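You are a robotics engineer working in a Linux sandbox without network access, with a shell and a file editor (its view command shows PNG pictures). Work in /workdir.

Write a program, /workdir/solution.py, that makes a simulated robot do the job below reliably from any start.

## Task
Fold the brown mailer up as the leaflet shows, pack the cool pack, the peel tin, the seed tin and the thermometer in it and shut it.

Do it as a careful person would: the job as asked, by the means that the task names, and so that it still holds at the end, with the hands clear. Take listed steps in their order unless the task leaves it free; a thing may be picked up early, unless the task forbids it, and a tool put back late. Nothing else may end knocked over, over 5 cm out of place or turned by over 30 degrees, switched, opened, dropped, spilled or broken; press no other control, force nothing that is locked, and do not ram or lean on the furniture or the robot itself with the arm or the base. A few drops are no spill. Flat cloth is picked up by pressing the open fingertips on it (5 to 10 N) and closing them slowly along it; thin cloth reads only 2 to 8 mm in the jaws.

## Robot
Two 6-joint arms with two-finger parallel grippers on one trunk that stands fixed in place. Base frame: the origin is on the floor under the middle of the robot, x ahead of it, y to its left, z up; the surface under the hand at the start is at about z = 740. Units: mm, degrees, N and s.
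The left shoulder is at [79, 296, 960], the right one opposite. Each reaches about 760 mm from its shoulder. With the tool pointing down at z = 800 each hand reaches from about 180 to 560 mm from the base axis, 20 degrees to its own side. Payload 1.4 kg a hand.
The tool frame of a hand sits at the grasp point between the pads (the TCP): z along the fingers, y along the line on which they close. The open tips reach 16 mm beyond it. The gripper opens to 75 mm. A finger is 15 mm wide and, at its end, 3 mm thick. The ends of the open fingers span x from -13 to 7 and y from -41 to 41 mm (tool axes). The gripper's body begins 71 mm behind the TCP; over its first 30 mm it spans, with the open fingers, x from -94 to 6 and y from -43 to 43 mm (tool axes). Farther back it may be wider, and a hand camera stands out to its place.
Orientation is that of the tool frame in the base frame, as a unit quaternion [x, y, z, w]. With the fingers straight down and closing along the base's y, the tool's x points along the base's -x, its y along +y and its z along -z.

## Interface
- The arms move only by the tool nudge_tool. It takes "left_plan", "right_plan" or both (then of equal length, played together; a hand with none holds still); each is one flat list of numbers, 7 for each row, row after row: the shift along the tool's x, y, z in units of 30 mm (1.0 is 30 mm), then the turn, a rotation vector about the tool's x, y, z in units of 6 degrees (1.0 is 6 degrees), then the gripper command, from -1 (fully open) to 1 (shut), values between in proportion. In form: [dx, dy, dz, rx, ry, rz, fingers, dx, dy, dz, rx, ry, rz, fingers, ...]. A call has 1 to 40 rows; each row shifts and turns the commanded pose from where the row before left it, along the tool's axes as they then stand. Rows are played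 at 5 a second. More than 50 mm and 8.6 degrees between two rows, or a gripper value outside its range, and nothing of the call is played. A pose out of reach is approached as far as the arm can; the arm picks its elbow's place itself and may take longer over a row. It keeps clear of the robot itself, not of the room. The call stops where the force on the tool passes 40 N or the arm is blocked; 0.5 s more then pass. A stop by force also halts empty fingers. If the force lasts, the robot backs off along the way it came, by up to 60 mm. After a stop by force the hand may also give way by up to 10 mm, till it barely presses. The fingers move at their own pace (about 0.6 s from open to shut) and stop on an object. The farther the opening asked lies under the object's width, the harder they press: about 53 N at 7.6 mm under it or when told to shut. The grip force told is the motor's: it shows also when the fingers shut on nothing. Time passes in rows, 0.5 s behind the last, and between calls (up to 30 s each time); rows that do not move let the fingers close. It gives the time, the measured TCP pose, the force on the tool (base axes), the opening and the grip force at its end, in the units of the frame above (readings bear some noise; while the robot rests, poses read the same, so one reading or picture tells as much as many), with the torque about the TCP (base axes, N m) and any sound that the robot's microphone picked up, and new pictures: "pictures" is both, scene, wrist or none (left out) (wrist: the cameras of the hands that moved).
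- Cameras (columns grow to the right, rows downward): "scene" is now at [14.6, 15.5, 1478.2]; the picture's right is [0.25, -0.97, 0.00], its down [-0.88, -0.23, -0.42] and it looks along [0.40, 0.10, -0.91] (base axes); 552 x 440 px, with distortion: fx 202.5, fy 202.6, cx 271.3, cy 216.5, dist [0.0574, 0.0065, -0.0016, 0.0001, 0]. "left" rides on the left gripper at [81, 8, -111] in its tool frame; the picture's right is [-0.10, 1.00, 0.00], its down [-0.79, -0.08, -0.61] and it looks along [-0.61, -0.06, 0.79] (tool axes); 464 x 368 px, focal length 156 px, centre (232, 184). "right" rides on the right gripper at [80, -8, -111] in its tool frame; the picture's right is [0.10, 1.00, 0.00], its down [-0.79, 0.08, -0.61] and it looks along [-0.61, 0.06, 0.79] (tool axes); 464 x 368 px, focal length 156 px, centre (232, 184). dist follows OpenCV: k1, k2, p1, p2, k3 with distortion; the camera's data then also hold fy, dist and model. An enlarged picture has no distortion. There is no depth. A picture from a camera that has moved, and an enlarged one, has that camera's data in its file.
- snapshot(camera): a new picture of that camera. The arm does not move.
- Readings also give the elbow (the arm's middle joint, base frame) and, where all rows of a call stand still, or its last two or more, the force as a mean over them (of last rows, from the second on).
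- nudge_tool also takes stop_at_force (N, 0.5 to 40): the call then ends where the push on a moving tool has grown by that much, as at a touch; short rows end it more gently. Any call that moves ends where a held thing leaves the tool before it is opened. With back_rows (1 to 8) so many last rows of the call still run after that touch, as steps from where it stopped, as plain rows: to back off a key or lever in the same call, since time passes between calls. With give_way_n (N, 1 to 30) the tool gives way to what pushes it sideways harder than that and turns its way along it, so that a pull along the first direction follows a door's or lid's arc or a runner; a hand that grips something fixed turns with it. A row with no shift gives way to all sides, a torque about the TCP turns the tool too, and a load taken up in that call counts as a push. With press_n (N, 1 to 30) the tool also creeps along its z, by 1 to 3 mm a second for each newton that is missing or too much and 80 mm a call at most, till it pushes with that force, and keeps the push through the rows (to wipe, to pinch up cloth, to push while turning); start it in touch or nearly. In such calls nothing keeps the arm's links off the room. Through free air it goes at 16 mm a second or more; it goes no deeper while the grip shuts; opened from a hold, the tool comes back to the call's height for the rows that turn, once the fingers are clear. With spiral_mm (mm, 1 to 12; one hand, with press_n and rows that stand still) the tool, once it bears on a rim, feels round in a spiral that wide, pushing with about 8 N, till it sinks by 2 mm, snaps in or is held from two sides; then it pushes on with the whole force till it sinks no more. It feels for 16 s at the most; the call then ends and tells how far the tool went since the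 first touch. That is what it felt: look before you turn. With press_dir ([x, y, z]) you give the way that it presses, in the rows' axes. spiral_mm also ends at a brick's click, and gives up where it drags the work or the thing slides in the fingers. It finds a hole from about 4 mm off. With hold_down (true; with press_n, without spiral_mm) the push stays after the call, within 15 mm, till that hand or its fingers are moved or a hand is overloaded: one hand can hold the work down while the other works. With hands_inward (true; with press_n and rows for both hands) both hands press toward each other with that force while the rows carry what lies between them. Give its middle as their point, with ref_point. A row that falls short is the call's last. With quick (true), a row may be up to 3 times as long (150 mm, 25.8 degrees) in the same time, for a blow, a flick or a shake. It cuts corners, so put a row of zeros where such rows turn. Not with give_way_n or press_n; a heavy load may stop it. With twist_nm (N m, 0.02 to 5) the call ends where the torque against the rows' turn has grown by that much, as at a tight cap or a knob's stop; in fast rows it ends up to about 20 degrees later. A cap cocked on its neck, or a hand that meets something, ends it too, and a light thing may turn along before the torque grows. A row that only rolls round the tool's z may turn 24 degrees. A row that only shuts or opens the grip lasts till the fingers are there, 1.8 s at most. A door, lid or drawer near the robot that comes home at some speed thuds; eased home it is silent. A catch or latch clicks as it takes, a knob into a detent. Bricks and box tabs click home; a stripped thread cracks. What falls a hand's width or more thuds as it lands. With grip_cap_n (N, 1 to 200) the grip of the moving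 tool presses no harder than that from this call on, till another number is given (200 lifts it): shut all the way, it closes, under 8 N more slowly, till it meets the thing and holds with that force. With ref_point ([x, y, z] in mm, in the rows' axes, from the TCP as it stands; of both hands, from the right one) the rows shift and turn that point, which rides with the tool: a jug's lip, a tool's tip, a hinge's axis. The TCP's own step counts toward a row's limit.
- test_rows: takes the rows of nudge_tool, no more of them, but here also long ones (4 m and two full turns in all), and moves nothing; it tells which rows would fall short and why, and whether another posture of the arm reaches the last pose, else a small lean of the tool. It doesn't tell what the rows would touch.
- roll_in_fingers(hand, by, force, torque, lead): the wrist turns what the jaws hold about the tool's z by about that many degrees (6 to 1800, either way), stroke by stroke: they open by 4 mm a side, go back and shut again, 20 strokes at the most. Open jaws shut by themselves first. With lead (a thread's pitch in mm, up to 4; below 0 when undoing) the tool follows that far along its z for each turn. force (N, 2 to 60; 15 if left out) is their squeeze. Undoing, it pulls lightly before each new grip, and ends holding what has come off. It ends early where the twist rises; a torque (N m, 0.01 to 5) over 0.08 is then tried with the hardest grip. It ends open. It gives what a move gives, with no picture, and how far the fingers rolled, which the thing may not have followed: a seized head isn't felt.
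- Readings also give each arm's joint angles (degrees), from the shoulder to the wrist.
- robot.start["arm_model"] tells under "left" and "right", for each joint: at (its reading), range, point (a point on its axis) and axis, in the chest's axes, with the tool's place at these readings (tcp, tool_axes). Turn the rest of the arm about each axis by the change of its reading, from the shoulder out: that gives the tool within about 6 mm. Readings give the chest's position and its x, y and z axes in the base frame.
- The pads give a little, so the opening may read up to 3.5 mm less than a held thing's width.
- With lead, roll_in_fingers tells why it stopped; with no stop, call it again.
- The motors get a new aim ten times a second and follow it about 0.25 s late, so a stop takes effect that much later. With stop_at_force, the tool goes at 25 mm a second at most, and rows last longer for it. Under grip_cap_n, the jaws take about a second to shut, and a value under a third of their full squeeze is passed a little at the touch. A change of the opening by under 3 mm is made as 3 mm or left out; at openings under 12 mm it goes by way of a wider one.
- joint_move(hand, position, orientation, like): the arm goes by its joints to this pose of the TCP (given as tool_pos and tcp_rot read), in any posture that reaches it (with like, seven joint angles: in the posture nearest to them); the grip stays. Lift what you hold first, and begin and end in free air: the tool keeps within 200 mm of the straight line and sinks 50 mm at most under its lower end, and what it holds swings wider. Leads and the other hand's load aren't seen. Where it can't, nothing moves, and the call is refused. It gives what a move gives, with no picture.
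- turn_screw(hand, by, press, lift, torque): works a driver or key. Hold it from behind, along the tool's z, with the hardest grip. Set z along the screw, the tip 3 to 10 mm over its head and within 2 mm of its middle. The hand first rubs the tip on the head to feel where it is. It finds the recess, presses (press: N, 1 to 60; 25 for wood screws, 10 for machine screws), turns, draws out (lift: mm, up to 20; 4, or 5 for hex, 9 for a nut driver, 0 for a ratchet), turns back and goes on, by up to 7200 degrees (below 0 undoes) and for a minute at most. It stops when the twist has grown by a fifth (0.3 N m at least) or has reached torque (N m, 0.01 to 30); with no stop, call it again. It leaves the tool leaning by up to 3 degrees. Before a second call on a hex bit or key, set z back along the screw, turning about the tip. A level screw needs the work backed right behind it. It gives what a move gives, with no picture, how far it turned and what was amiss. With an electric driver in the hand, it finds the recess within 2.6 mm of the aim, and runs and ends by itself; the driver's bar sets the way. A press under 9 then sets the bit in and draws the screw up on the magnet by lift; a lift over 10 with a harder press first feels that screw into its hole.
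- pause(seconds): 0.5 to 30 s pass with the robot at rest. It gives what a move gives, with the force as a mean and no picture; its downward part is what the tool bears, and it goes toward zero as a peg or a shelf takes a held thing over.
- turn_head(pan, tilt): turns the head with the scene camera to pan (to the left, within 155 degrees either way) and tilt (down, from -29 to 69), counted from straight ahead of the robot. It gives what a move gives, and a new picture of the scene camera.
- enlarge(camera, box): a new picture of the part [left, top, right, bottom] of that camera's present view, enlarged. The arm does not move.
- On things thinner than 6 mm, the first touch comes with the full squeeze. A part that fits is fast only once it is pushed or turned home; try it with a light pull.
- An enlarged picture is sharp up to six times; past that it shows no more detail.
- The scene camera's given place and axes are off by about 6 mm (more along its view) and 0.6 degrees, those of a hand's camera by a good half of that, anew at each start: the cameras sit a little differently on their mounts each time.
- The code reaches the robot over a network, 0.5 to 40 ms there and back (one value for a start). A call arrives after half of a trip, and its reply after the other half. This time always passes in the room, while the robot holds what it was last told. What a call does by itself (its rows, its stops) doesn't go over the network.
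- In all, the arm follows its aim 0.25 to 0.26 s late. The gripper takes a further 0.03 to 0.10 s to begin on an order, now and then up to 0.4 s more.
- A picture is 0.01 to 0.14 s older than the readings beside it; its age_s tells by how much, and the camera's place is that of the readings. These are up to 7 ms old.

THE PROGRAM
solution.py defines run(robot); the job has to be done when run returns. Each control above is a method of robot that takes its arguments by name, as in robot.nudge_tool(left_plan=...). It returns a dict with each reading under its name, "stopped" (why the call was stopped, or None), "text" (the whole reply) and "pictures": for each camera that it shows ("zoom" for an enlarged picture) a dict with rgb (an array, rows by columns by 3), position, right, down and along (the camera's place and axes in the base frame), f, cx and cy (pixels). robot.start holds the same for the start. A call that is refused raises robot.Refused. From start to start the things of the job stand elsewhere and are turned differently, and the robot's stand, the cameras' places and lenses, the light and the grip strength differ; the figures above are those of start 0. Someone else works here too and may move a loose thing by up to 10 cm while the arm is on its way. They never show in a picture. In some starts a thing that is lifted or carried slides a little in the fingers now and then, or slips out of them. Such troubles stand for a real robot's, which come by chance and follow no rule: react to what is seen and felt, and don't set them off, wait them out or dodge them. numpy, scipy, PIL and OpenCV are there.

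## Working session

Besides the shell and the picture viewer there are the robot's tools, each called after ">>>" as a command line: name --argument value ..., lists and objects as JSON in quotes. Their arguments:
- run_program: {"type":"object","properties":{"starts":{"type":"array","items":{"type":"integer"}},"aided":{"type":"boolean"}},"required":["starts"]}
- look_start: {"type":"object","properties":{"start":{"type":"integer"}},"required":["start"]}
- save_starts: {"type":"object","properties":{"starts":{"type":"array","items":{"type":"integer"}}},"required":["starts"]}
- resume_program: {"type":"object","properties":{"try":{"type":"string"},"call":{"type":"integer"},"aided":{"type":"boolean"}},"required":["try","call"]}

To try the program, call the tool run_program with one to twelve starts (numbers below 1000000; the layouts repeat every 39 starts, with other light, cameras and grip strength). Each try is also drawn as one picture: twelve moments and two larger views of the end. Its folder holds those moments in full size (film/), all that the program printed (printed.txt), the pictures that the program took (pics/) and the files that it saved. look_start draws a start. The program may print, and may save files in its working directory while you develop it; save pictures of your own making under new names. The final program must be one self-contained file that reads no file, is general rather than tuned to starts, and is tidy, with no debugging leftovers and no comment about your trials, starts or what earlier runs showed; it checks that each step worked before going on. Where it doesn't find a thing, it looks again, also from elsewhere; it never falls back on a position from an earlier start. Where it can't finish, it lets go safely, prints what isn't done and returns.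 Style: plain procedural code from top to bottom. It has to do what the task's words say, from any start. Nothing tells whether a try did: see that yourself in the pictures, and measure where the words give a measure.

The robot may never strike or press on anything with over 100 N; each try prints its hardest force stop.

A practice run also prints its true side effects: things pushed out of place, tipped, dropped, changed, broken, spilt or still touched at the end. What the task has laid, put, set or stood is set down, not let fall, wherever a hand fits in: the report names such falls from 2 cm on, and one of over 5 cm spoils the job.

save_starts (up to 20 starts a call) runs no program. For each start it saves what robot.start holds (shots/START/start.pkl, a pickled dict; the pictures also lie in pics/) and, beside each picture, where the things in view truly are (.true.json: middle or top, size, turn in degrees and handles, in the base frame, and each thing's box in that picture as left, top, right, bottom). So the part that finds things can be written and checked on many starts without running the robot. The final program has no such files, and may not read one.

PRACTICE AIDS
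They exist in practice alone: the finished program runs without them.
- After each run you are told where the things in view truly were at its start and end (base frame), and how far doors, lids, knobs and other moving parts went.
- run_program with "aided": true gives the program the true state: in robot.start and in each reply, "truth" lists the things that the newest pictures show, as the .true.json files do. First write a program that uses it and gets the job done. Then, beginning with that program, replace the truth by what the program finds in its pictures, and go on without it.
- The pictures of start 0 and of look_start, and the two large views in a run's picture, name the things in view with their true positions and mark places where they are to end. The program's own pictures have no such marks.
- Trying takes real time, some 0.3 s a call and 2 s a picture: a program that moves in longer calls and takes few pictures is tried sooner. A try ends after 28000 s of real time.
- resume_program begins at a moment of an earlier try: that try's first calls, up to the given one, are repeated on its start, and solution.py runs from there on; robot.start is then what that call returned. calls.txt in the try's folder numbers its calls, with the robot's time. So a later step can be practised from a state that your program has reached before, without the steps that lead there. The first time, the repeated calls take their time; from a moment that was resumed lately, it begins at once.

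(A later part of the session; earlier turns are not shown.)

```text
truly, at the start (base frame, mm): brown mailer middle [303.0, -31.0, 741.0], turned -142.0 degrees; cool pack middle [293.0, 180.0, 749.0], turned -122.0 degrees; brown mailer inside top [306.0, -34.0, 743.0], turned -142.0 degrees; peel tin middle [359.0, 291.0, 749.0], turned 53.0 degrees; seed tin middle [426.0, -335.0, 749.0], turned -100.0 degrees; thermometer middle [231.0, -273.0, 748.0], turned 95.0 degrees; brown mailer left front ear middle [341.0, 106.0, 741.0], turned to -0.0 degrees (shut 90.0, open 0.0); brown mailer front wall middle [250.0, 36.0, 741.0], turned to 0.0 degrees (shut 90.0, open 0.0); brown mailer left outer wall middle [399.0, 45.0, 741.0], turned to -0.0 degrees (shut 90.0, open 0.0); brown mailer left wall top middle [425.0, 65.0, 741.0], turned to 0.0 degrees (shut 90.0, open 0.0); brown mailer right back ear middle [265.0, -168.0, 741.0], turned to 0.0 degrees (shut 90.0, open 0.0); brown mailer left inner wall middle [450.0, 85.0, 741.0], turned to 0.0 degrees (shut 90.0, open 0.0); brown mailer right lid wing middle [328.0, -229.0, 741.0], turned to 0.0 degrees (shut 90.0, open 0.0); brown mailer back wall middle [356.0, -98.0, 741.0], turned to -0.0 degrees (shut 90.0, open 0.0); brown mailer right outer wall middle [207.0, -107.0, 741.0], turned to -0.0 degrees (shut 90.0, open 0.0); brown mailer lid middle [408.0, -164.0, 741.0], turned to -0.0 degrees (shut 90.0, open 0.0)
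truly, at the end (base frame, mm): brown mailer middle [403.0, -5.0, 741.0], turned -91.0 degrees; brown mailer inside top [407.0, -5.0, 743.0], turned -91.0 degrees; seed tin middle [429.0, -403.0, 749.0], turned -85.0 degrees; thermometer middle [548.0, -405.0, 748.0], turned 0.0 degrees; brown mailer right front ear middle [367.0, -95.0, 771.0], turned to 89.0 degrees (shut 90.0, open 0.0); brown mailer right outer wall middle [401.0, -100.0, 771.0], turned to 86.7 degrees (shut 90.0, open 0.0); brown mailer right inner wall middle [402.0, -79.0, 781.0], turned to 86.4 degrees (shut 90.0, open 0.0); brown mailer right wall top middle [401.0, -99.0, 801.0], turned to 59.5 degrees (shut 90.0, open 0.0); brown mailer front wall middle [344.0, -4.0, 770.0], turned to 85.1 degrees (shut 90.0, open 0.0); brown mailer right back ear middle [436.0, -96.0, 771.0], turned to 88.9 degrees (shut 90.0, open 0.0); brown mailer left front ear middle [371.0, 87.0, 771.0], turned to 85.3 degrees (shut 90.0, open 0.0); brown mailer back wall middle [463.0, -7.0, 771.0], turned to 84.4 degrees (shut 90.0, open 0.0); brown mailer left back ear middle [440.0, 86.0, 771.0], turned to 84.0 degrees (shut 90.0, open 0.0); brown mailer left outer wall middle [406.0, 117.0, 742.0], turned to 0.7 degrees (shut 90.0, open 0.0); brown mailer left wall top middle [407.0, 150.0, 742.0], turned to -0.1 degrees (shut 90.0, open 0.0); brown mailer right lid wing middle [491.0, -110.0, 847.0], turned to 0.5 degrees (shut 90.0, open 0.0)
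truly, parts that move: brown mailer left front ear turns from 90 (shut) to 0 (open) degrees: -0 at the start, -31.5 to 147.8 on the way, 85.3 at the end; brown mailer front wall turns from 90 (shut) to 0 (open) degrees: 0 at the start, 0 to 147.8 on the way, 85.1 at the end; brown mailer left outer wall turns from 90 (shut) to 0 (open) degrees: -0 at the start, -0 to 0.9 on the way, 0.7 at the end; brown mailer left wall top turns from 90 (shut) to 0 (open) degrees: 0 at the start, -0.1 to 0 on the way, -0.1 at the end; brown mailer right back ear turns from 90 (shut) to 0 (open) degrees: 0 at the start, -28.9 to 144.4 on the way, 88.9 at the end; brown mailer left inner wall turns from 90 (shut) to 0 (open) degrees: 0 at the start, 0 to 0.1 on the way, 0 at the end; brown mailer right lid wing turns from 90 (shut) to 0 (open) degrees: 0 at the start, 0 to 0.6 on the way, 0.5 at the end; brown mailer back wall turns from 90 (shut) to 0 (open) degrees: -0 at the start, -0.1 to 148.4 on the way, 84.4 at the end
108 AGAIN sliding the blank into place
283 STOPPED stopped in row 8 (right hand): the held thing left the tool; the commanded pose 
287 FAILED folding the right side wall out of reach
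Gave up at folding the right side wall: out of reach. Not done: the right side wall, the left side wall, packing, shutting the mailer

start 24: the program ran to its end; ended at 959 s after 451 calls; force stops 0; side effects: none; picture: runs/109_start24/film.png
truly, at the start (base frame, mm): brown mailer middle [415.0, -8.0, 741.0], turned -72.0 degrees; cool pack middle [483.0, 480.0, 749.0], turned -146.0 degrees; brown mailer inside top [419.0, -6.0, 743.0], turned -72.0 degrees; peel tin middle [507.0, 230.0, 749.0], turned -20.0 degrees; seed tin middle [605.0, -152.0, 749.0], turned -138.0 degrees; thermometer middle [508.0, -346.0, 748.0], turned -20.0 degrees; brown mailer right front ear middle [372.0, -143.0, 741.0], turned to -0.0 degrees (shut 90.0, open 0.0); brown mailer left inner wall middle [357.0, 170.0, 741.0], turned to 0.0 degrees (shut 90.0, open 0.0); brown mailer right inner wall middle [474.0, -185.0, 741.0], turned to 0.0 degrees (shut 90.0, open 0.0); brown mailer right wall top middle [464.0, -155.0, 741.0], turned to 0.0 degrees (shut 90.0, open 0.0); brown mailer left wall top middle [367.0, 139.0, 741.0], turned to 0.0 degrees (shut 90.0, open 0.0); brown mailer right outer wall middle [454.0, -124.0, 741.0], turned to -0.0 degrees (shut 90.0, open 0.0)
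truly, at the end (base frame, mm): brown mailer middle [409.0, 12.0, 741.0], turned -86.0 degrees; brown mailer left wall top middle [403.0, 102.0, 799.0], turned to 93.0 degrees (shut 90.0, open 0.0); brown mailer left front ear middle [371.0, 100.0, 770.0], turned to 89.5 degrees (shut 90.0, open 0.0); brown mailer left outer wall middle [402.0, 106.0, 771.0], turned to 89.5 degrees (shut 90.0, open 0.0); brown mailer left inner wall middle [403.0, 99.0, 771.0], turned to 86.3 degrees (shut 90.0, open 0.0); brown mailer left lid wing middle [403.0, 92.0, 776.0], turned to 94.9 degrees (shut 90.0, open 0.0); brown mailer right front ear middle [383.0, -80.0, 770.0], turned to 89.5 degrees (shut 90.0, open 0.0); brown mailer right wall top middle [415.0, -78.0, 799.0], turned to 91.5 degrees (shut 90.0, open 0.0); brown mailer right outer wall middle [415.0, -81.0, 771.0], turned to 89.5 degrees (shut 90.0, open 0.0); brown mailer right inner wall middle [414.0, -74.0, 771.0], turned to 87.8 degrees (shut 90.0, open 0.0); brown mailer right lid wing middle [414.0, -67.0, 776.0], turned to 96.2 degrees (shut 90.0, open 0.0); brown mailer front wall middle [352.0, 9.0, 770.0], turned to 89.1 degrees (shut 90.0, open 0.0); brown mailer tuck flap middle [355.0, 9.0, 769.0], turned to 88.5 degrees (shut 90.0, open 0.0); brown mailer lid middle [409.0, 12.0, 797.0], turned to 91.1 degrees (shut 90.0, open 0.0); brown mailer back wall middle [464.0, 16.0, 771.0], turned to 91.3 degrees (shut 90.0, open 0.0)
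truly, parts that move: brown mailer right front ear turns from 90 (shut) to 0 (open) degrees: -0 at the start, -40.3 to 145.7 on the way, 89.5 at the end; brown mailer left inner wall turns from 90 (shut) to 0 (open) degrees: 0 at the start, 0 to 111.1 on the way, 86.3 at the end; brown mailer right inner wall turns from 90 (shut) to 0 (open) degrees: 0 at the start, 0 to 111 on the way, 87.8 at the end; brown mailer right wall top turns from 90 (shut) to 0 (open) degrees: 0 at the start, -0.3 to 93.8 on the way, 91.5 at the end; brown mailer left wall top turns from 90 (shut) to 0 (open) degrees: 0 at the start, -1 to 99.4 on the way, 93 at the end; brown mailer right outer wall turns from 90 (shut) to 0 (open) degrees: -0 at the start, -0.2 to 90.5 on the way, 89.5 at the end; brown mailer left outer wall turns from 90 (shut) to 0 (open) degrees: -0 at the start, -0.4 to 90.5 on the way, 89.5 at the end; brown mailer left back ear turns from 90 (shut) to 0 (open) degrees: 0 at the start, -34.8 to 146 on the way, 89.5 at the end
82 AGAIN sliding the blank into place
90 AGAIN sliding the blank into place
263 STOPPED stopped in row 7 (right hand): the held thing left the tool; the commanded pose 
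264 STOPPED stopped in row 4 (right hand): the held thing left the tool; the commanded pose 
The mailer is folded, packed and shut.

start 49: the program ran to its end; ended at 1170 s after 560 calls; force stops 1, the hardest at 59 N; side effects: none; picture: runs/109_start49/film.png
truly, at the start (base frame, mm): brown mailer middle [456.0, 132.0, 741.0], turned -85.0 degrees; cool pack middle [624.0, 457.0, 749.0], turned 40.0 degrees; brown mailer inside top [460.0, 132.0, 743.0], turned -85.0 degrees; peel tin middle [532.0, 439.0, 749.0], turned -73.0 degrees; seed tin middle [359.0, -145.0, 749.0], turned -173.0 degrees; thermometer middle [375.0, -67.0, 748.0], turned 44.0 degrees; brown mailer right front ear middle [382.0, 10.0, 741.0], turned to -0.0 degrees (shut 90.0, open 0.0); brown mailer front wall middle [371.0, 124.0, 741.0], turned to 0.0 degrees (shut 90.0, open 0.0); brown mailer right outer wall middle [467.0, 10.0, 741.0], turned to -0.0 degrees (shut 90.0, open 0.0); brown mailer right wall top middle [470.0, -22.0, 741.0], turned to 0.0 degrees (shut 90.0, open 0.0); brown mailer right inner wall middle [473.0, -54.0, 741.0], turned to 0.0 degrees (shut 90.0, open 0.0); brown mailer left front ear middle [361.0, 239.0, 741.0], turned to -0.0 degrees (shut 90.0, open 0.0); brown mailer right back ear middle [550.0, 25.0, 741.0], turned to 0.0 degrees (shut 90.0, open 0.0); brown mailer back wall middle [541.0, 140.0, 741.0], turned to -0.0 degrees (shut 90.0, open 0.0); brown mailer left outer wall middle [444.0, 254.0, 741.0], turned to -0.0 degrees (shut 90.0, open 0.0); brown mailer left inner wall middle [439.0, 318.0, 741.0], turned to 0.0 degrees (shut 90.0, open 0.0)
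truly, at the end (base frame, mm): brown mailer middle [397.0, -22.0, 741.0], turned -99.0 degrees; brown mailer right wall top middle [382.0, -111.0, 800.0], turned to 89.5 degrees (shut 90.0, open 0.0); brown mailer right front ear middle [351.0, -105.0, 770.0], turned to 89.5 degrees (shut 90.0, open 0.0); brown mailer right outer wall middle [382.0, -114.0, 771.0], turned to 89.5 degrees (shut 90.0, open 0.0); brown mailer right inner wall middle [383.0, -107.0, 771.0], turned to 89.8 degrees (shut 90.0, open 0.0); brown mailer right lid wing middle [384.0, -101.0, 776.0], turned to 95.4 degrees (shut 90.0, open 0.0); brown mailer left front ear middle [380.0, 73.0, 770.0], turned to 89.5 degrees (shut 90.0, open 0.0); brown mailer left wall top middle [412.0, 67.0, 799.0], turned to 93.4 degrees (shut 90.0, open 0.0); brown mailer left outer wall middle [412.0, 71.0, 771.0], turned to 89.5 degrees (shut 90.0, open 0.0); brown mailer left inner wall middle [411.0, 64.0, 771.0], turned to 85.9 degrees (shut 90.0, open 0.0); brown mailer left lid wing middle [410.0, 57.0, 776.0], turned to 95.4 degrees (shut 90.0, open 0.0); brown mailer lid middle [397.0, -22.0, 797.0], turned to 91.1 degrees (shut 90.0, open 0.0); brown mailer front wall middle [341.0, -12.0, 770.0], turned to 89.1 degrees (shut 90.0, open 0.0); brown mailer tuck flap middle [344.0, -13.0, 769.0], turned to 88.5 degrees (shut 90.0, open 0.0); brown mailer back wall middle [452.0, -31.0, 771.0], turned to 91.3 degrees (shut 90.0, open 0.0)
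truly, parts that move: brown mailer right front ear turns from 90 (shut) to 0 (open) degrees: -0 at the start, -46.7 to 148 on the way, 89.5 at the end; brown mailer front wall turns from 90 (shut) to 0 (open) degrees: 0 at the start, -0.1 to 151.6 on the way, 89.1 at the end; brown mailer right outer wall turns from 90 (shut) to 0 (open) degrees: -0 at the start, -0.5 to 90.4 on the way, 89.5 at the end; brown mailer right wall top turns from 90 (shut) to 0 (open) degrees: 0 at the start, -2.8 to 91.5 on the way, 89.5 at the end; brown mailer right inner wall turns from 90 (shut) to 0 (open) degrees: 0 at the start, -0.5 to 110.7 on the way, 89.8 at the end; brown mailer left front ear turns from 90 (shut) to 0 (open) degrees: -0 at the start, -46.7 to 149.6 on the way, 89.5 at the end; brown mailer right back ear turns from 90 (shut) to 0 (open) degrees: 0 at the start, -31.4 to 141.9 on the way, 89.5 at the end; brown mailer back wall turns from 90 (shut) to 0 (open) degrees: -0 at the start, -0.2 to 149 on the way, 91.3 at the end
45 FAILED moving the seed tin aside a bad grip
55 AGAIN moving the seed tin aside
96 AGAIN sliding the blank into place
104 AGAIN sliding the blank into place
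112 AGAIN sliding the blank into place
265 AGAIN lifting the right inner wall
341 STOPPED stopped in row 7 (left hand): the held thing left the tool; the commanded pose i
345 FAILED folding the left side wall out of reach
359 AGAIN folding the left side wall
367 STOPPED stopped in row 8 (left hand): the held thing left the tool; the commanded pose i
368 STOPPED stopped in row 5 (left hand): the held thing left the tool; the commanded pose i
372 FAILED folding the left side wall out of reach
386 AGAIN folding the left side wall
416 STOPPED stopped in row 8 (left hand): the force on the tool passed its limit at 59 N (th
420 FAILED packing the cool pack stopped in row 8 (left hand): the force on the tool passed its limit at 59 N (the readings are from after the stop); the commanded pose is now the measured one
427 AGAIN packing the cool pack
544 STOPPED stopped in row 6 (right hand): the held thing left the tool; the commanded pose 
The mailer is folded, packed and shut.

start 40: the program ran to its end; ended at 1012 s after 482 calls; force stops 0; side effects: none; picture: runs/109_start40/film.png
truly, at the start (base frame, mm): brown mailer middle [390.0, -48.0, 741.0], turned -52.0 degrees; cool pack middle [490.0, 278.0, 749.0], turned 16.0 degrees; brown mailer inside top [394.0, -46.0, 743.0], turned -52.0 degrees; peel tin middle [502.0, 183.0, 749.0], turned 3.0 degrees; seed tin middle [532.0, -306.0, 749.0], turned 165.0 degrees; thermometer middle [502.0, -469.0, 748.0], turned -46.0 degrees; brown mailer left wall top middle [295.0, 74.0, 741.0], turned to 0.0 degrees (shut 90.0, open 0.0); brown mailer left outer wall middle [315.0, 49.0, 741.0], turned to -0.0 degrees (shut 90.0, open 0.0); brown mailer left inner wall middle [276.0, 99.0, 741.0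], turned to 0.0 degrees (shut 90.0, open 0.0); brown mailer left front ear middle [253.0, -9.0, 741.0], turned to -0.0 degrees (shut 90.0, open 0.0); brown mailer left back ear middle [386.0, 94.0, 741.0], turned to 0.0 degrees (shut 90.0, open 0.0); brown mailer front wall middle [323.0, -100.0, 741.0], turned to 0.0 degrees (shut 90.0, open 0.0); brown mailer back wall middle [458.0, 5.0, 741.0], turned to -0.0 degrees (shut 90.0, open 0.0); brown mailer left lid wing middle [461.0, 138.0, 741.0], turned to 0.0 degrees (shut 90.0, open 0.0); brown mailer lid middle [524.0, 56.0, 741.0], turned to -0.0 degrees (shut 90.0, open 0.0); brown mailer right front ear middle [395.0, -190.0, 741.0], turned to -0.0 degrees (shut 90.0, open 0.0)
truly, at the end (base frame, mm): brown mailer middle [404.0, 5.0, 741.0], turned -91.0 degrees; brown mailer left wall top middle [407.0, 95.0, 799.0], turned to 92.8 degrees (shut 90.0, open 0.0); brown mailer left front ear middle [375.0, 96.0, 770.0], turned to 89.5 degrees (shut 90.0, open 0.0); brown mailer left outer wall middle [407.0, 98.0, 771.0], turned to 89.5 degrees (shut 90.0, open 0.0); brown mailer right wall top middle [402.0, -85.0, 800.0], turned to 87.7 degrees (shut 90.0, open 0.0); brown mailer left inner wall middle [407.0, 91.0, 771.0], turned to 86.5 degrees (shut 90.0, open 0.0); brown mailer right front ear middle [370.0, -85.0, 770.0], turned to 89.5 degrees (shut 90.0, open 0.0); brown mailer left lid wing middle [407.0, 85.0, 776.0], turned to 95.2 degrees (shut 90.0, open 0.0); brown mailer right outer wall middle [402.0, -89.0, 771.0], turned to 89.5 degrees (shut 90.0, open 0.0); brown mailer right inner wall middle [402.0, -82.0, 771.0], turned to 91.6 degrees (shut 90.0, open 0.0); brown mailer right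 lid wing middle [403.0, -75.0, 776.0], turned to 95.7 degrees (shut 90.0, open 0.0); brown mailer front wall middle [348.0, 6.0, 770.0], turned to 89.1 degrees (shut 90.0, open 0.0); brown mailer tuck flap middle [351.0, 6.0, 769.0], turned to 88.4 degrees (shut 90.0, open 0.0); brown mailer lid middle [405.0, 5.0, 797.0], turned to 91.1 degrees (shut 90.0, open 0.0); brown mailer back wall middle [460.0, 3.0, 771.0], turned to 91.3 degrees (shut 90.0, open 0.0)
truly, parts that move: brown mailer left wall top turns from 90 (shut) to 0 (open) degrees: 0 at the start, -0.6 to 99.4 on the way, 92.8 at the end; brown mailer left outer wall turns from 90 (shut) to 0 (open) degrees: -0 at the start, -0.2 to 90.5 on the way, 89.5 at the end; brown mailer left inner wall turns from 90 (shut) to 0 (open) degrees: 0 at the start, -0.1 to 107.5 on the way, 86.5 at the end; brown mailer left front ear turns from 90 (shut) to 0 (open) degrees: -0 at the start, -44.1 to 150.5 on the way, 89.5 at the end; brown mailer left back ear turns from 90 (shut) to 0 (open) degrees: 0 at the start, -27.8 to 143.8 on the way, 89.5 at the end; brown mailer front wall turns from 90 (shut) to 0 (open) degrees: 0 at the start, 0 to 150.8 on the way, 89.1 at the end; brown mailer back wall turns from 90 (shut) to 0 (open) degrees: -0 at the start, -0.2 to 148.2 on the way, 91.3 at the end; brown mailer left lid wing turns from 90 (shut) to 0 (open) degrees: 0 at the start, -0.2 to 160.8 on the way, 95.2 at the end
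95 AGAIN sliding the blank into place
103 AGAIN sliding the blank into place
164 STOPPED stopped in row 6 (left hand): the held thing left the tool; the commanded pose i
278 STOPPED stopped in row 4 (right hand): the held thing left the tool; the commanded pose 
280 STOPPED stopped in row 7 (right hand): the held thing left the tool; the commanded pose 
281 STOPPED stopped in row 4 (right hand): the held thing left the tool; the commanded pose 
352 AGAIN packing the cool pack
The mailer is folded, packed and shut.

start 52: the program ran to its end; ended at 833 s after 415 calls; force stops 1, the hardest at 40 N; side effects: none; picture: runs/109_start52/film.png
truly, at the start (base frame, mm): brown mailer middle [472.0, -59.0, 741.0], turned -77.0 degrees; cool pack middle [552.0, 259.0, 749.0], turned -160.0 degrees; brown mailer inside top [476.0, -58.0, 743.0], turned -77.0 degrees; peel tin middle [692.0, 362.0, 749.0], turned -152.0 degrees; seed tin middle [466.0, -368.0, 749.0], turned 3.0 degrees; thermometer middle [380.0, -319.0, 748.0], turned 174.0 degrees; brown mailer left front ear middle [365.0, 35.0, 741.0], turned to -0.0 degrees (shut 90.0, open 0.0); brown mailer left inner wall middle [431.0, 123.0, 741.0], turned to 0.0 degrees (shut 90.0, open 0.0); brown mailer left wall top middle [438.0, 92.0, 741.0], turned to 0.0 degrees (shut 90.0, open 0.0); brown mailer left outer wall middle [445.0, 61.0, 741.0], turned to -0.0 degrees (shut 90.0, open 0.0); brown mailer front wall middle [389.0, -77.0, 741.0], turned to 0.0 degrees (shut 90.0, open 0.0); brown mailer right front ear middle [415.0, -189.0, 741.0], turned to -0.0 degrees (shut 90.0, open 0.0); brown mailer left back ear middle [529.0, 72.0, 741.0], turned to 0.0 degrees (shut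 90.0, open 0.0); brown mailer right outer wall middle [499.0, -178.0, 741.0], turned to -0.0 degrees (shut 90.0, open 0.0); brown mailer right wall top middle [506.0, -210.0, 741.0], turned to 0.0 degrees (shut 90.0, open 0.0); brown mailer back wall middle [556.0, -40.0, 741.0], turned to -0.0 degrees (shut 90.0, open 0.0)
truly, at the end (base frame, mm): brown mailer middle [385.0, -4.0, 741.0], turned -89.0 degrees; cool pack middle [390.0, 28.0, 752.0], turned 178.0 degrees; brown mailer inside top [389.0, -4.0, 743.0], turned -89.0 degrees; peel tin middle [707.0, 364.0, 749.0], turned 177.0 degrees; seed tin middle [466.0, -368.0, 749.0], turned 3.0 degrees; thermometer middle [373.0, -430.0, 748.0], turned -179.0 degrees; brown mailer right wall top middle [387.0, -94.0, 799.0], turned to 92.2 degrees (shut 90.0, open 0.0); brown mailer left wall top middle [383.0, 87.0, 800.0], turned to 87.4 degrees (shut 90.0, open 0.0); brown mailer right outer wall middle [387.0, -97.0, 771.0], turned to 89.5 degrees (shut 90.0, open 0.0); brown mailer right inner wall middle [387.0, -90.0, 771.0], turned to 87.1 degrees (shut 90.0, open 0.0); brown mailer right lid wing middle [470.0, -105.0, 850.0], turned to -0.5 degrees (shut 90.0, open 0.0); brown mailer left lid wing middle [465.0, 101.0, 850.0], turned to 0.3 degrees (shut 90.0, open 0.0); brown mailer left inner wall middle [383.0, 83.0, 771.0], turned to 91.9 degrees (shut 90.0, open 0.0); brown mailer front wall middle [328.0, -5.0, 770.0], turned to 89.3 degrees (shut 90.0, open 0.0); brown mailer lid middle [467.0, -2.0, 849.0], turned to -25.5 degrees (shut 90.0, open 0.0); brown mailer back wall middle [442.0, -2.0, 771.0], turned to 89.2 degrees (shut 90.0, open 0.0)
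truly, parts that move: brown mailer left front ear turns from 90 (shut) to 0 (open) degrees: -0 at the start, -28.6 to 147.9 on the way, 89.5 at the end; brown mailer left inner wall turns from 90 (shut) to 0 (open) degrees: 0 at the start, 0 to 109.8 on the way, 91.9 at the end; brown mailer left wall top turns from 90 (shut) to 0 (open) degrees: 0 at the start, -0.7 to 99.3 on the way, 87.4 at the end; brown mailer left outer wall turns from 90 (shut) to 0 (open) degrees: -0 at the start, -0.7 to 90.4 on the way, 89.5 at the end; brown mailer front wall turns from 90 (shut) to 0 (open) degrees: 0 at the start, 0 to 147.1 on the way, 89.3 at the end; brown mailer right front ear turns from 90 (shut) to 0 (open) degrees: -0 at the start, -28.6 to 145.5 on the way, 89.5 at the end; brown mailer left back ear turns from 90 (shut) to 0 (open) degrees: 0 at the start, -37.7 to 145.4 on the way, 89.5 at the end; brown mailer right outer wall turns from 90 (shut) to 0 (open) degrees: -0 at the start, -0.2 to 90.4 on the way, 89.5 at the end
77 STOPPED stopped in row 15 (left hand): the force on the tool passed its limit at 40 N (t
77 FAILED sliding the blank into place stopped in row 15 (left hand): the force on the tool passed its limit at 40 N (the readings are from after the stop); the commanded pose is now the measured one
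85 AGAIN sliding the blank into place
93 AGAIN sliding the blank into place
101 AGAIN sliding the blank into place
109 AGAIN sliding the blank into place
168 STOPPED stopped in row 6 (left hand): the held thing left the tool; the commanded pose i
273 FAILED folding the right side wall out of reach
280 AGAIN folding the right side wall
299 STOPPED stopped in row 2 (right hand): the held thing left the tool; the commanded pose 
374 FAILED packing the peel tin a bad grip
379 AGAIN packing the peel tin
381 FAILED packing the peel tin the thing is no longer there
386 AGAIN packing the peel tin
388 FAILED packing the peel tin the thing is no longer there
393 AGAIN packing the peel tin
395 FAILED packing the peel tin the thing is no longer there
400 AGAIN packing the peel tin
402 FAILED packing the peel tin the thing is no longer there
407 AGAIN packing the peel tin
409 FAILED packing the peel tin the thing is no longer there
Gave up at packing the peel tin. Not done: packing, shutting the mailer
```

```bash
cd /workdir && ls && wc -l src/*.py
```

```text
__pycache__
act.py
build.py
cal0.py
dall.sh
dev
dev0.py
dev1.py
dry.py
ds.py
e1.py
e10.py
e2.py
e3.py
e4.py
e5.py
e6.py
e7.py
e8.py
e9.py
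geo.py
job.py
kin.py
lg.sh
lib.py
mk.sh
mont.py
motion.py
ndry.py
nlib.py
old
ov.py
pics
runs
shots
solution.py
src
start0
t1.py
t10.py
t11.py
t12.py
t13.py
t2.py
t3.py
t4.py
t5.py
t6.py
t7.py
t8.py
t9.py
tmp
top.py
trk.py
tt.py
u1.py
u2.py
u3.py
u4.py
u5.py
u6.py
u7.py
u8.py
vis0.py
x1.py
   76 src/a_base.py
   99 src/b_mailer.py
  277 src/c_arm.py
  216 src/d_sight.py
  104 src/e_calibrate.py
  211 src/f_things.py
  207 src/g_blank.py
  115 src/h_sides.py
  161 src/i_lid.py
  144 src/z_run.py
 1610 total
```

```bash
cd /workdir && cat src/a_base.py src/b_mailer.py
```

```text
"""Folds the brown mailer up, packs the four things in it and shuts it."""
import re

import cv2
import numpy as np
from numpy.linalg import inv, norm
from scipy.ndimage import map_coordinates
from scipy.optimize import least_squares
from scipy.spatial.transform import Rotation

G = {}  # what is known of the robot, the mailer and the things
UP = np.array([0, 0, 1.0])


class Stopped(Exception):
    """A move was cut short, or did not have its effect; the step is to be tried again."""


class Unfinished(Exception):
    """A step cannot be brought off."""


# ---------------------------------------------------------------- geometry

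def sn(deg):
    return np.sin(np.radians(deg))


def cs(deg):
    return np.cos(np.radians(deg))


def azimuth(v):
    return np.degrees(np.arctan2(v[1], v[0]))


def wrapped(deg, period=360):
    return (deg + period / 2) % period - period / 2


def rot(axis, deg):
    x, y, z = np.asarray(axis, float) / norm(axis)
    K = np.array([[0, -z, y], [z, 0, -x], [-y, x, 0]])
    return np.eye(3) + sn(deg) * K + (1 - cs(deg)) * K @ K


def rotvec(R):
    return Rotation.from_matrix(R).as_rotvec()


def pose(R, p):
    T = np.eye(4)
    T[:3, :3], T[:3, 3] = R, p
    return T


def shift(p):
    return pose(np.eye(3), p)


def twist(x):
    return pose(Rotation.from_rotvec(x[3:]).as_matrix(), x[:3])


def xf(T, points):
    return np.asarray(points, float) @ T[:3, :3].T + T[:3, 3]


def between(A, B, t):
    turn = Rotation.from_rotvec(t * rotvec(A[:3, :3].T @ B[:3, :3])).as_matrix()
    return pose(A[:3, :3] @ turn, A[:3, 3] + t * (B[:3, 3] - A[:3, 3]))


def gap(A, B):
    """How many millimetres and degrees two poses lie apart."""
    return np.array([norm(A[:3, 3] - B[:3, 3]), np.degrees(norm(rotvec(A[:3, :3].T @ B[:3, :3])))])


# ---------------------------------------------------------------- the mailer
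# Its frame: origin on the table under the middle of its floor, u to the right, v toward the lid.

TABLE = 740.0
CARD = 2.8
MIDDLE = np.array([0, 60, CARD])  # of the flat blank


def mirrored(points, su=-1, sv=1):
    return [(su * u, sv * v) for u, v in points]


def rect(u0, u1, v0, v1):
    return [(u0, v0), (u1, v0), (u1, v1), (u0, v1)]


def both_halves(points):
    return points + mirrored(points)[::-1]


NOTCH = [(2, -104), (7.4, -107), (10.5, -114.5)]
EAR = [(90, 60), (138, 60), (141.7, 63.3), (141.7, 96.3), (117, 110.5), (90, 112.3)]
WING = [(82.2, 117.5), (93, 120), (104, 126.5), (117, 141), (131, 163.5), (131, 200.5), (82.2, 217.5)]
TUCK = [(77.2, 224), (77.2, 254.5), (75.5, 263), (70.8, 270), (63.6, 274.8), (55.2, 276.5)]
INNER = [(158.1, -54.2), (213.5, -51), (213.5, 51), (158.1, 54.2)]

# panel: the panel that it hangs on, a point of their crease, the way out from the crease, the outline when flat
PANELS = {'floor': (None, None, None, rect(-93.2, 93.2, -56.5, 56.5)),
          'front': ('floor', (0, -56.5), (0, -1), both_halves(NOTCH + [(90, -114.5), (90, -56.5)])),
          'back': ('floor', (0, 56.5), (0, 1), rect(-90, 90, 56.5, 114.4)),
          'lid': ('back', (0, 114.4), (0, 1), rect(-82.2, 82.2, 114.4, 224)),
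          'tuck': ('lid', (0, 224), (0, 1), both_halves(TUCK))}
END = {1: ' right', -1: ' left'}
for s, end in END.items():
    PANELS['front ear' + end] = ('front', (90 * s, 0), (s, 0), mirrored(EAR, s, -1))
    PANELS['back ear' + end] = ('back', (90 * s, 0), (s, 0), mirrored(EAR, s))
    PANELS['outer' + end] = ('floor', (93.2 * s, 0), (s, 0), rect(93.2 * s, 151.3 * s, -57.7, 57.7))
    PANELS['top' + end] = ('outer' + end, (151.3 * s, 0), (s, 0), rect(151.3 * s, 158.1 * s, -54.5, 54.5))
    PANELS['inner' + end] = ('top' + end, (158.1 * s, 0), (s, 0), mirrored(INNER, s))
    PANELS['wing' + end] = ('lid', (82.2 * s, 0), (s, 0), mirrored(WING, s))


def flat(x, y, yaw):
    return pose(rot(UP, yaw), [x, y, TABLE])


def place_of(B):
    return np.array([B[0, 3], B[1, 3], np.degrees(np.arctan2(B[1, 0], B[0, 0]))])


def fold(name):
    """The angle of a panel's crease, as last seen."""
    return G['folds'].get(name, 0)


def frames(folds):
    """For each panel, where its points of the flat blank go when the creases are folded by these angles."""
    F = {'floor': np.eye(4)}
    for name, (parent, c, out, _) in PANELS.items():
        if parent:
            R, c = rot([out[1], -out[0], 0], folds.get(name, 0)), np.array([*c, CARD / 2])
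            F[name] = F[parent] @ pose(R, c - R @ c)
    return F


def panel_map():
    """The flat blank in half millimetres, each panel filled with its number, from 1 on."""
    image = np.zeros((1200, 1200), np.uint8)
    for i, panel in enumerate(PANELS.values()):
        cv2.fillPoly(image, [np.round(np.array(panel[3]) * 2 + 600).astype(np.int32)], i + 1)
    return image


PANEL_MAP = panel_map()


def panel_at(uv):
    k = np.clip(uv * 2 + 600.5, 0, 1199).astype(int)
    return PANEL_MAP[k[..., 1], k[..., 0]]


def edge_points():
    """Points along the panels' edges: place, way out, panel, and how far it is to the next piece of card."""
    rows = []
    for i, panel in enumerate(PANELS.values()):
        corners = np.array(panel[3], float)
        for a, b in zip(corners, np.roll(corners, -1, 0)):
            n = max(1, round(norm(b - a) / 4))
            out = np.array([b[1] - a[1], a[0] - b[0]]) / norm(b - a)
            out *= -1 if panel_at((a + b) / 2 + 1.5 * out) == i + 1 else 1
            for p in a + np.outer((np.arange(n) + .5) / n, b - a):
                rows.append([*p, *out, i, next((d for d in range(1, 9) if panel_at(p + d * out)), 9)])
    rows = np.array(rows)
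    return rows[:, :2], rows[:, 2:4], rows[:, 4].astype(int), rows[:, 5]


EDGE, EDGE_OUT, EDGE_PANEL, EDGE_GAP = edge_points()
```

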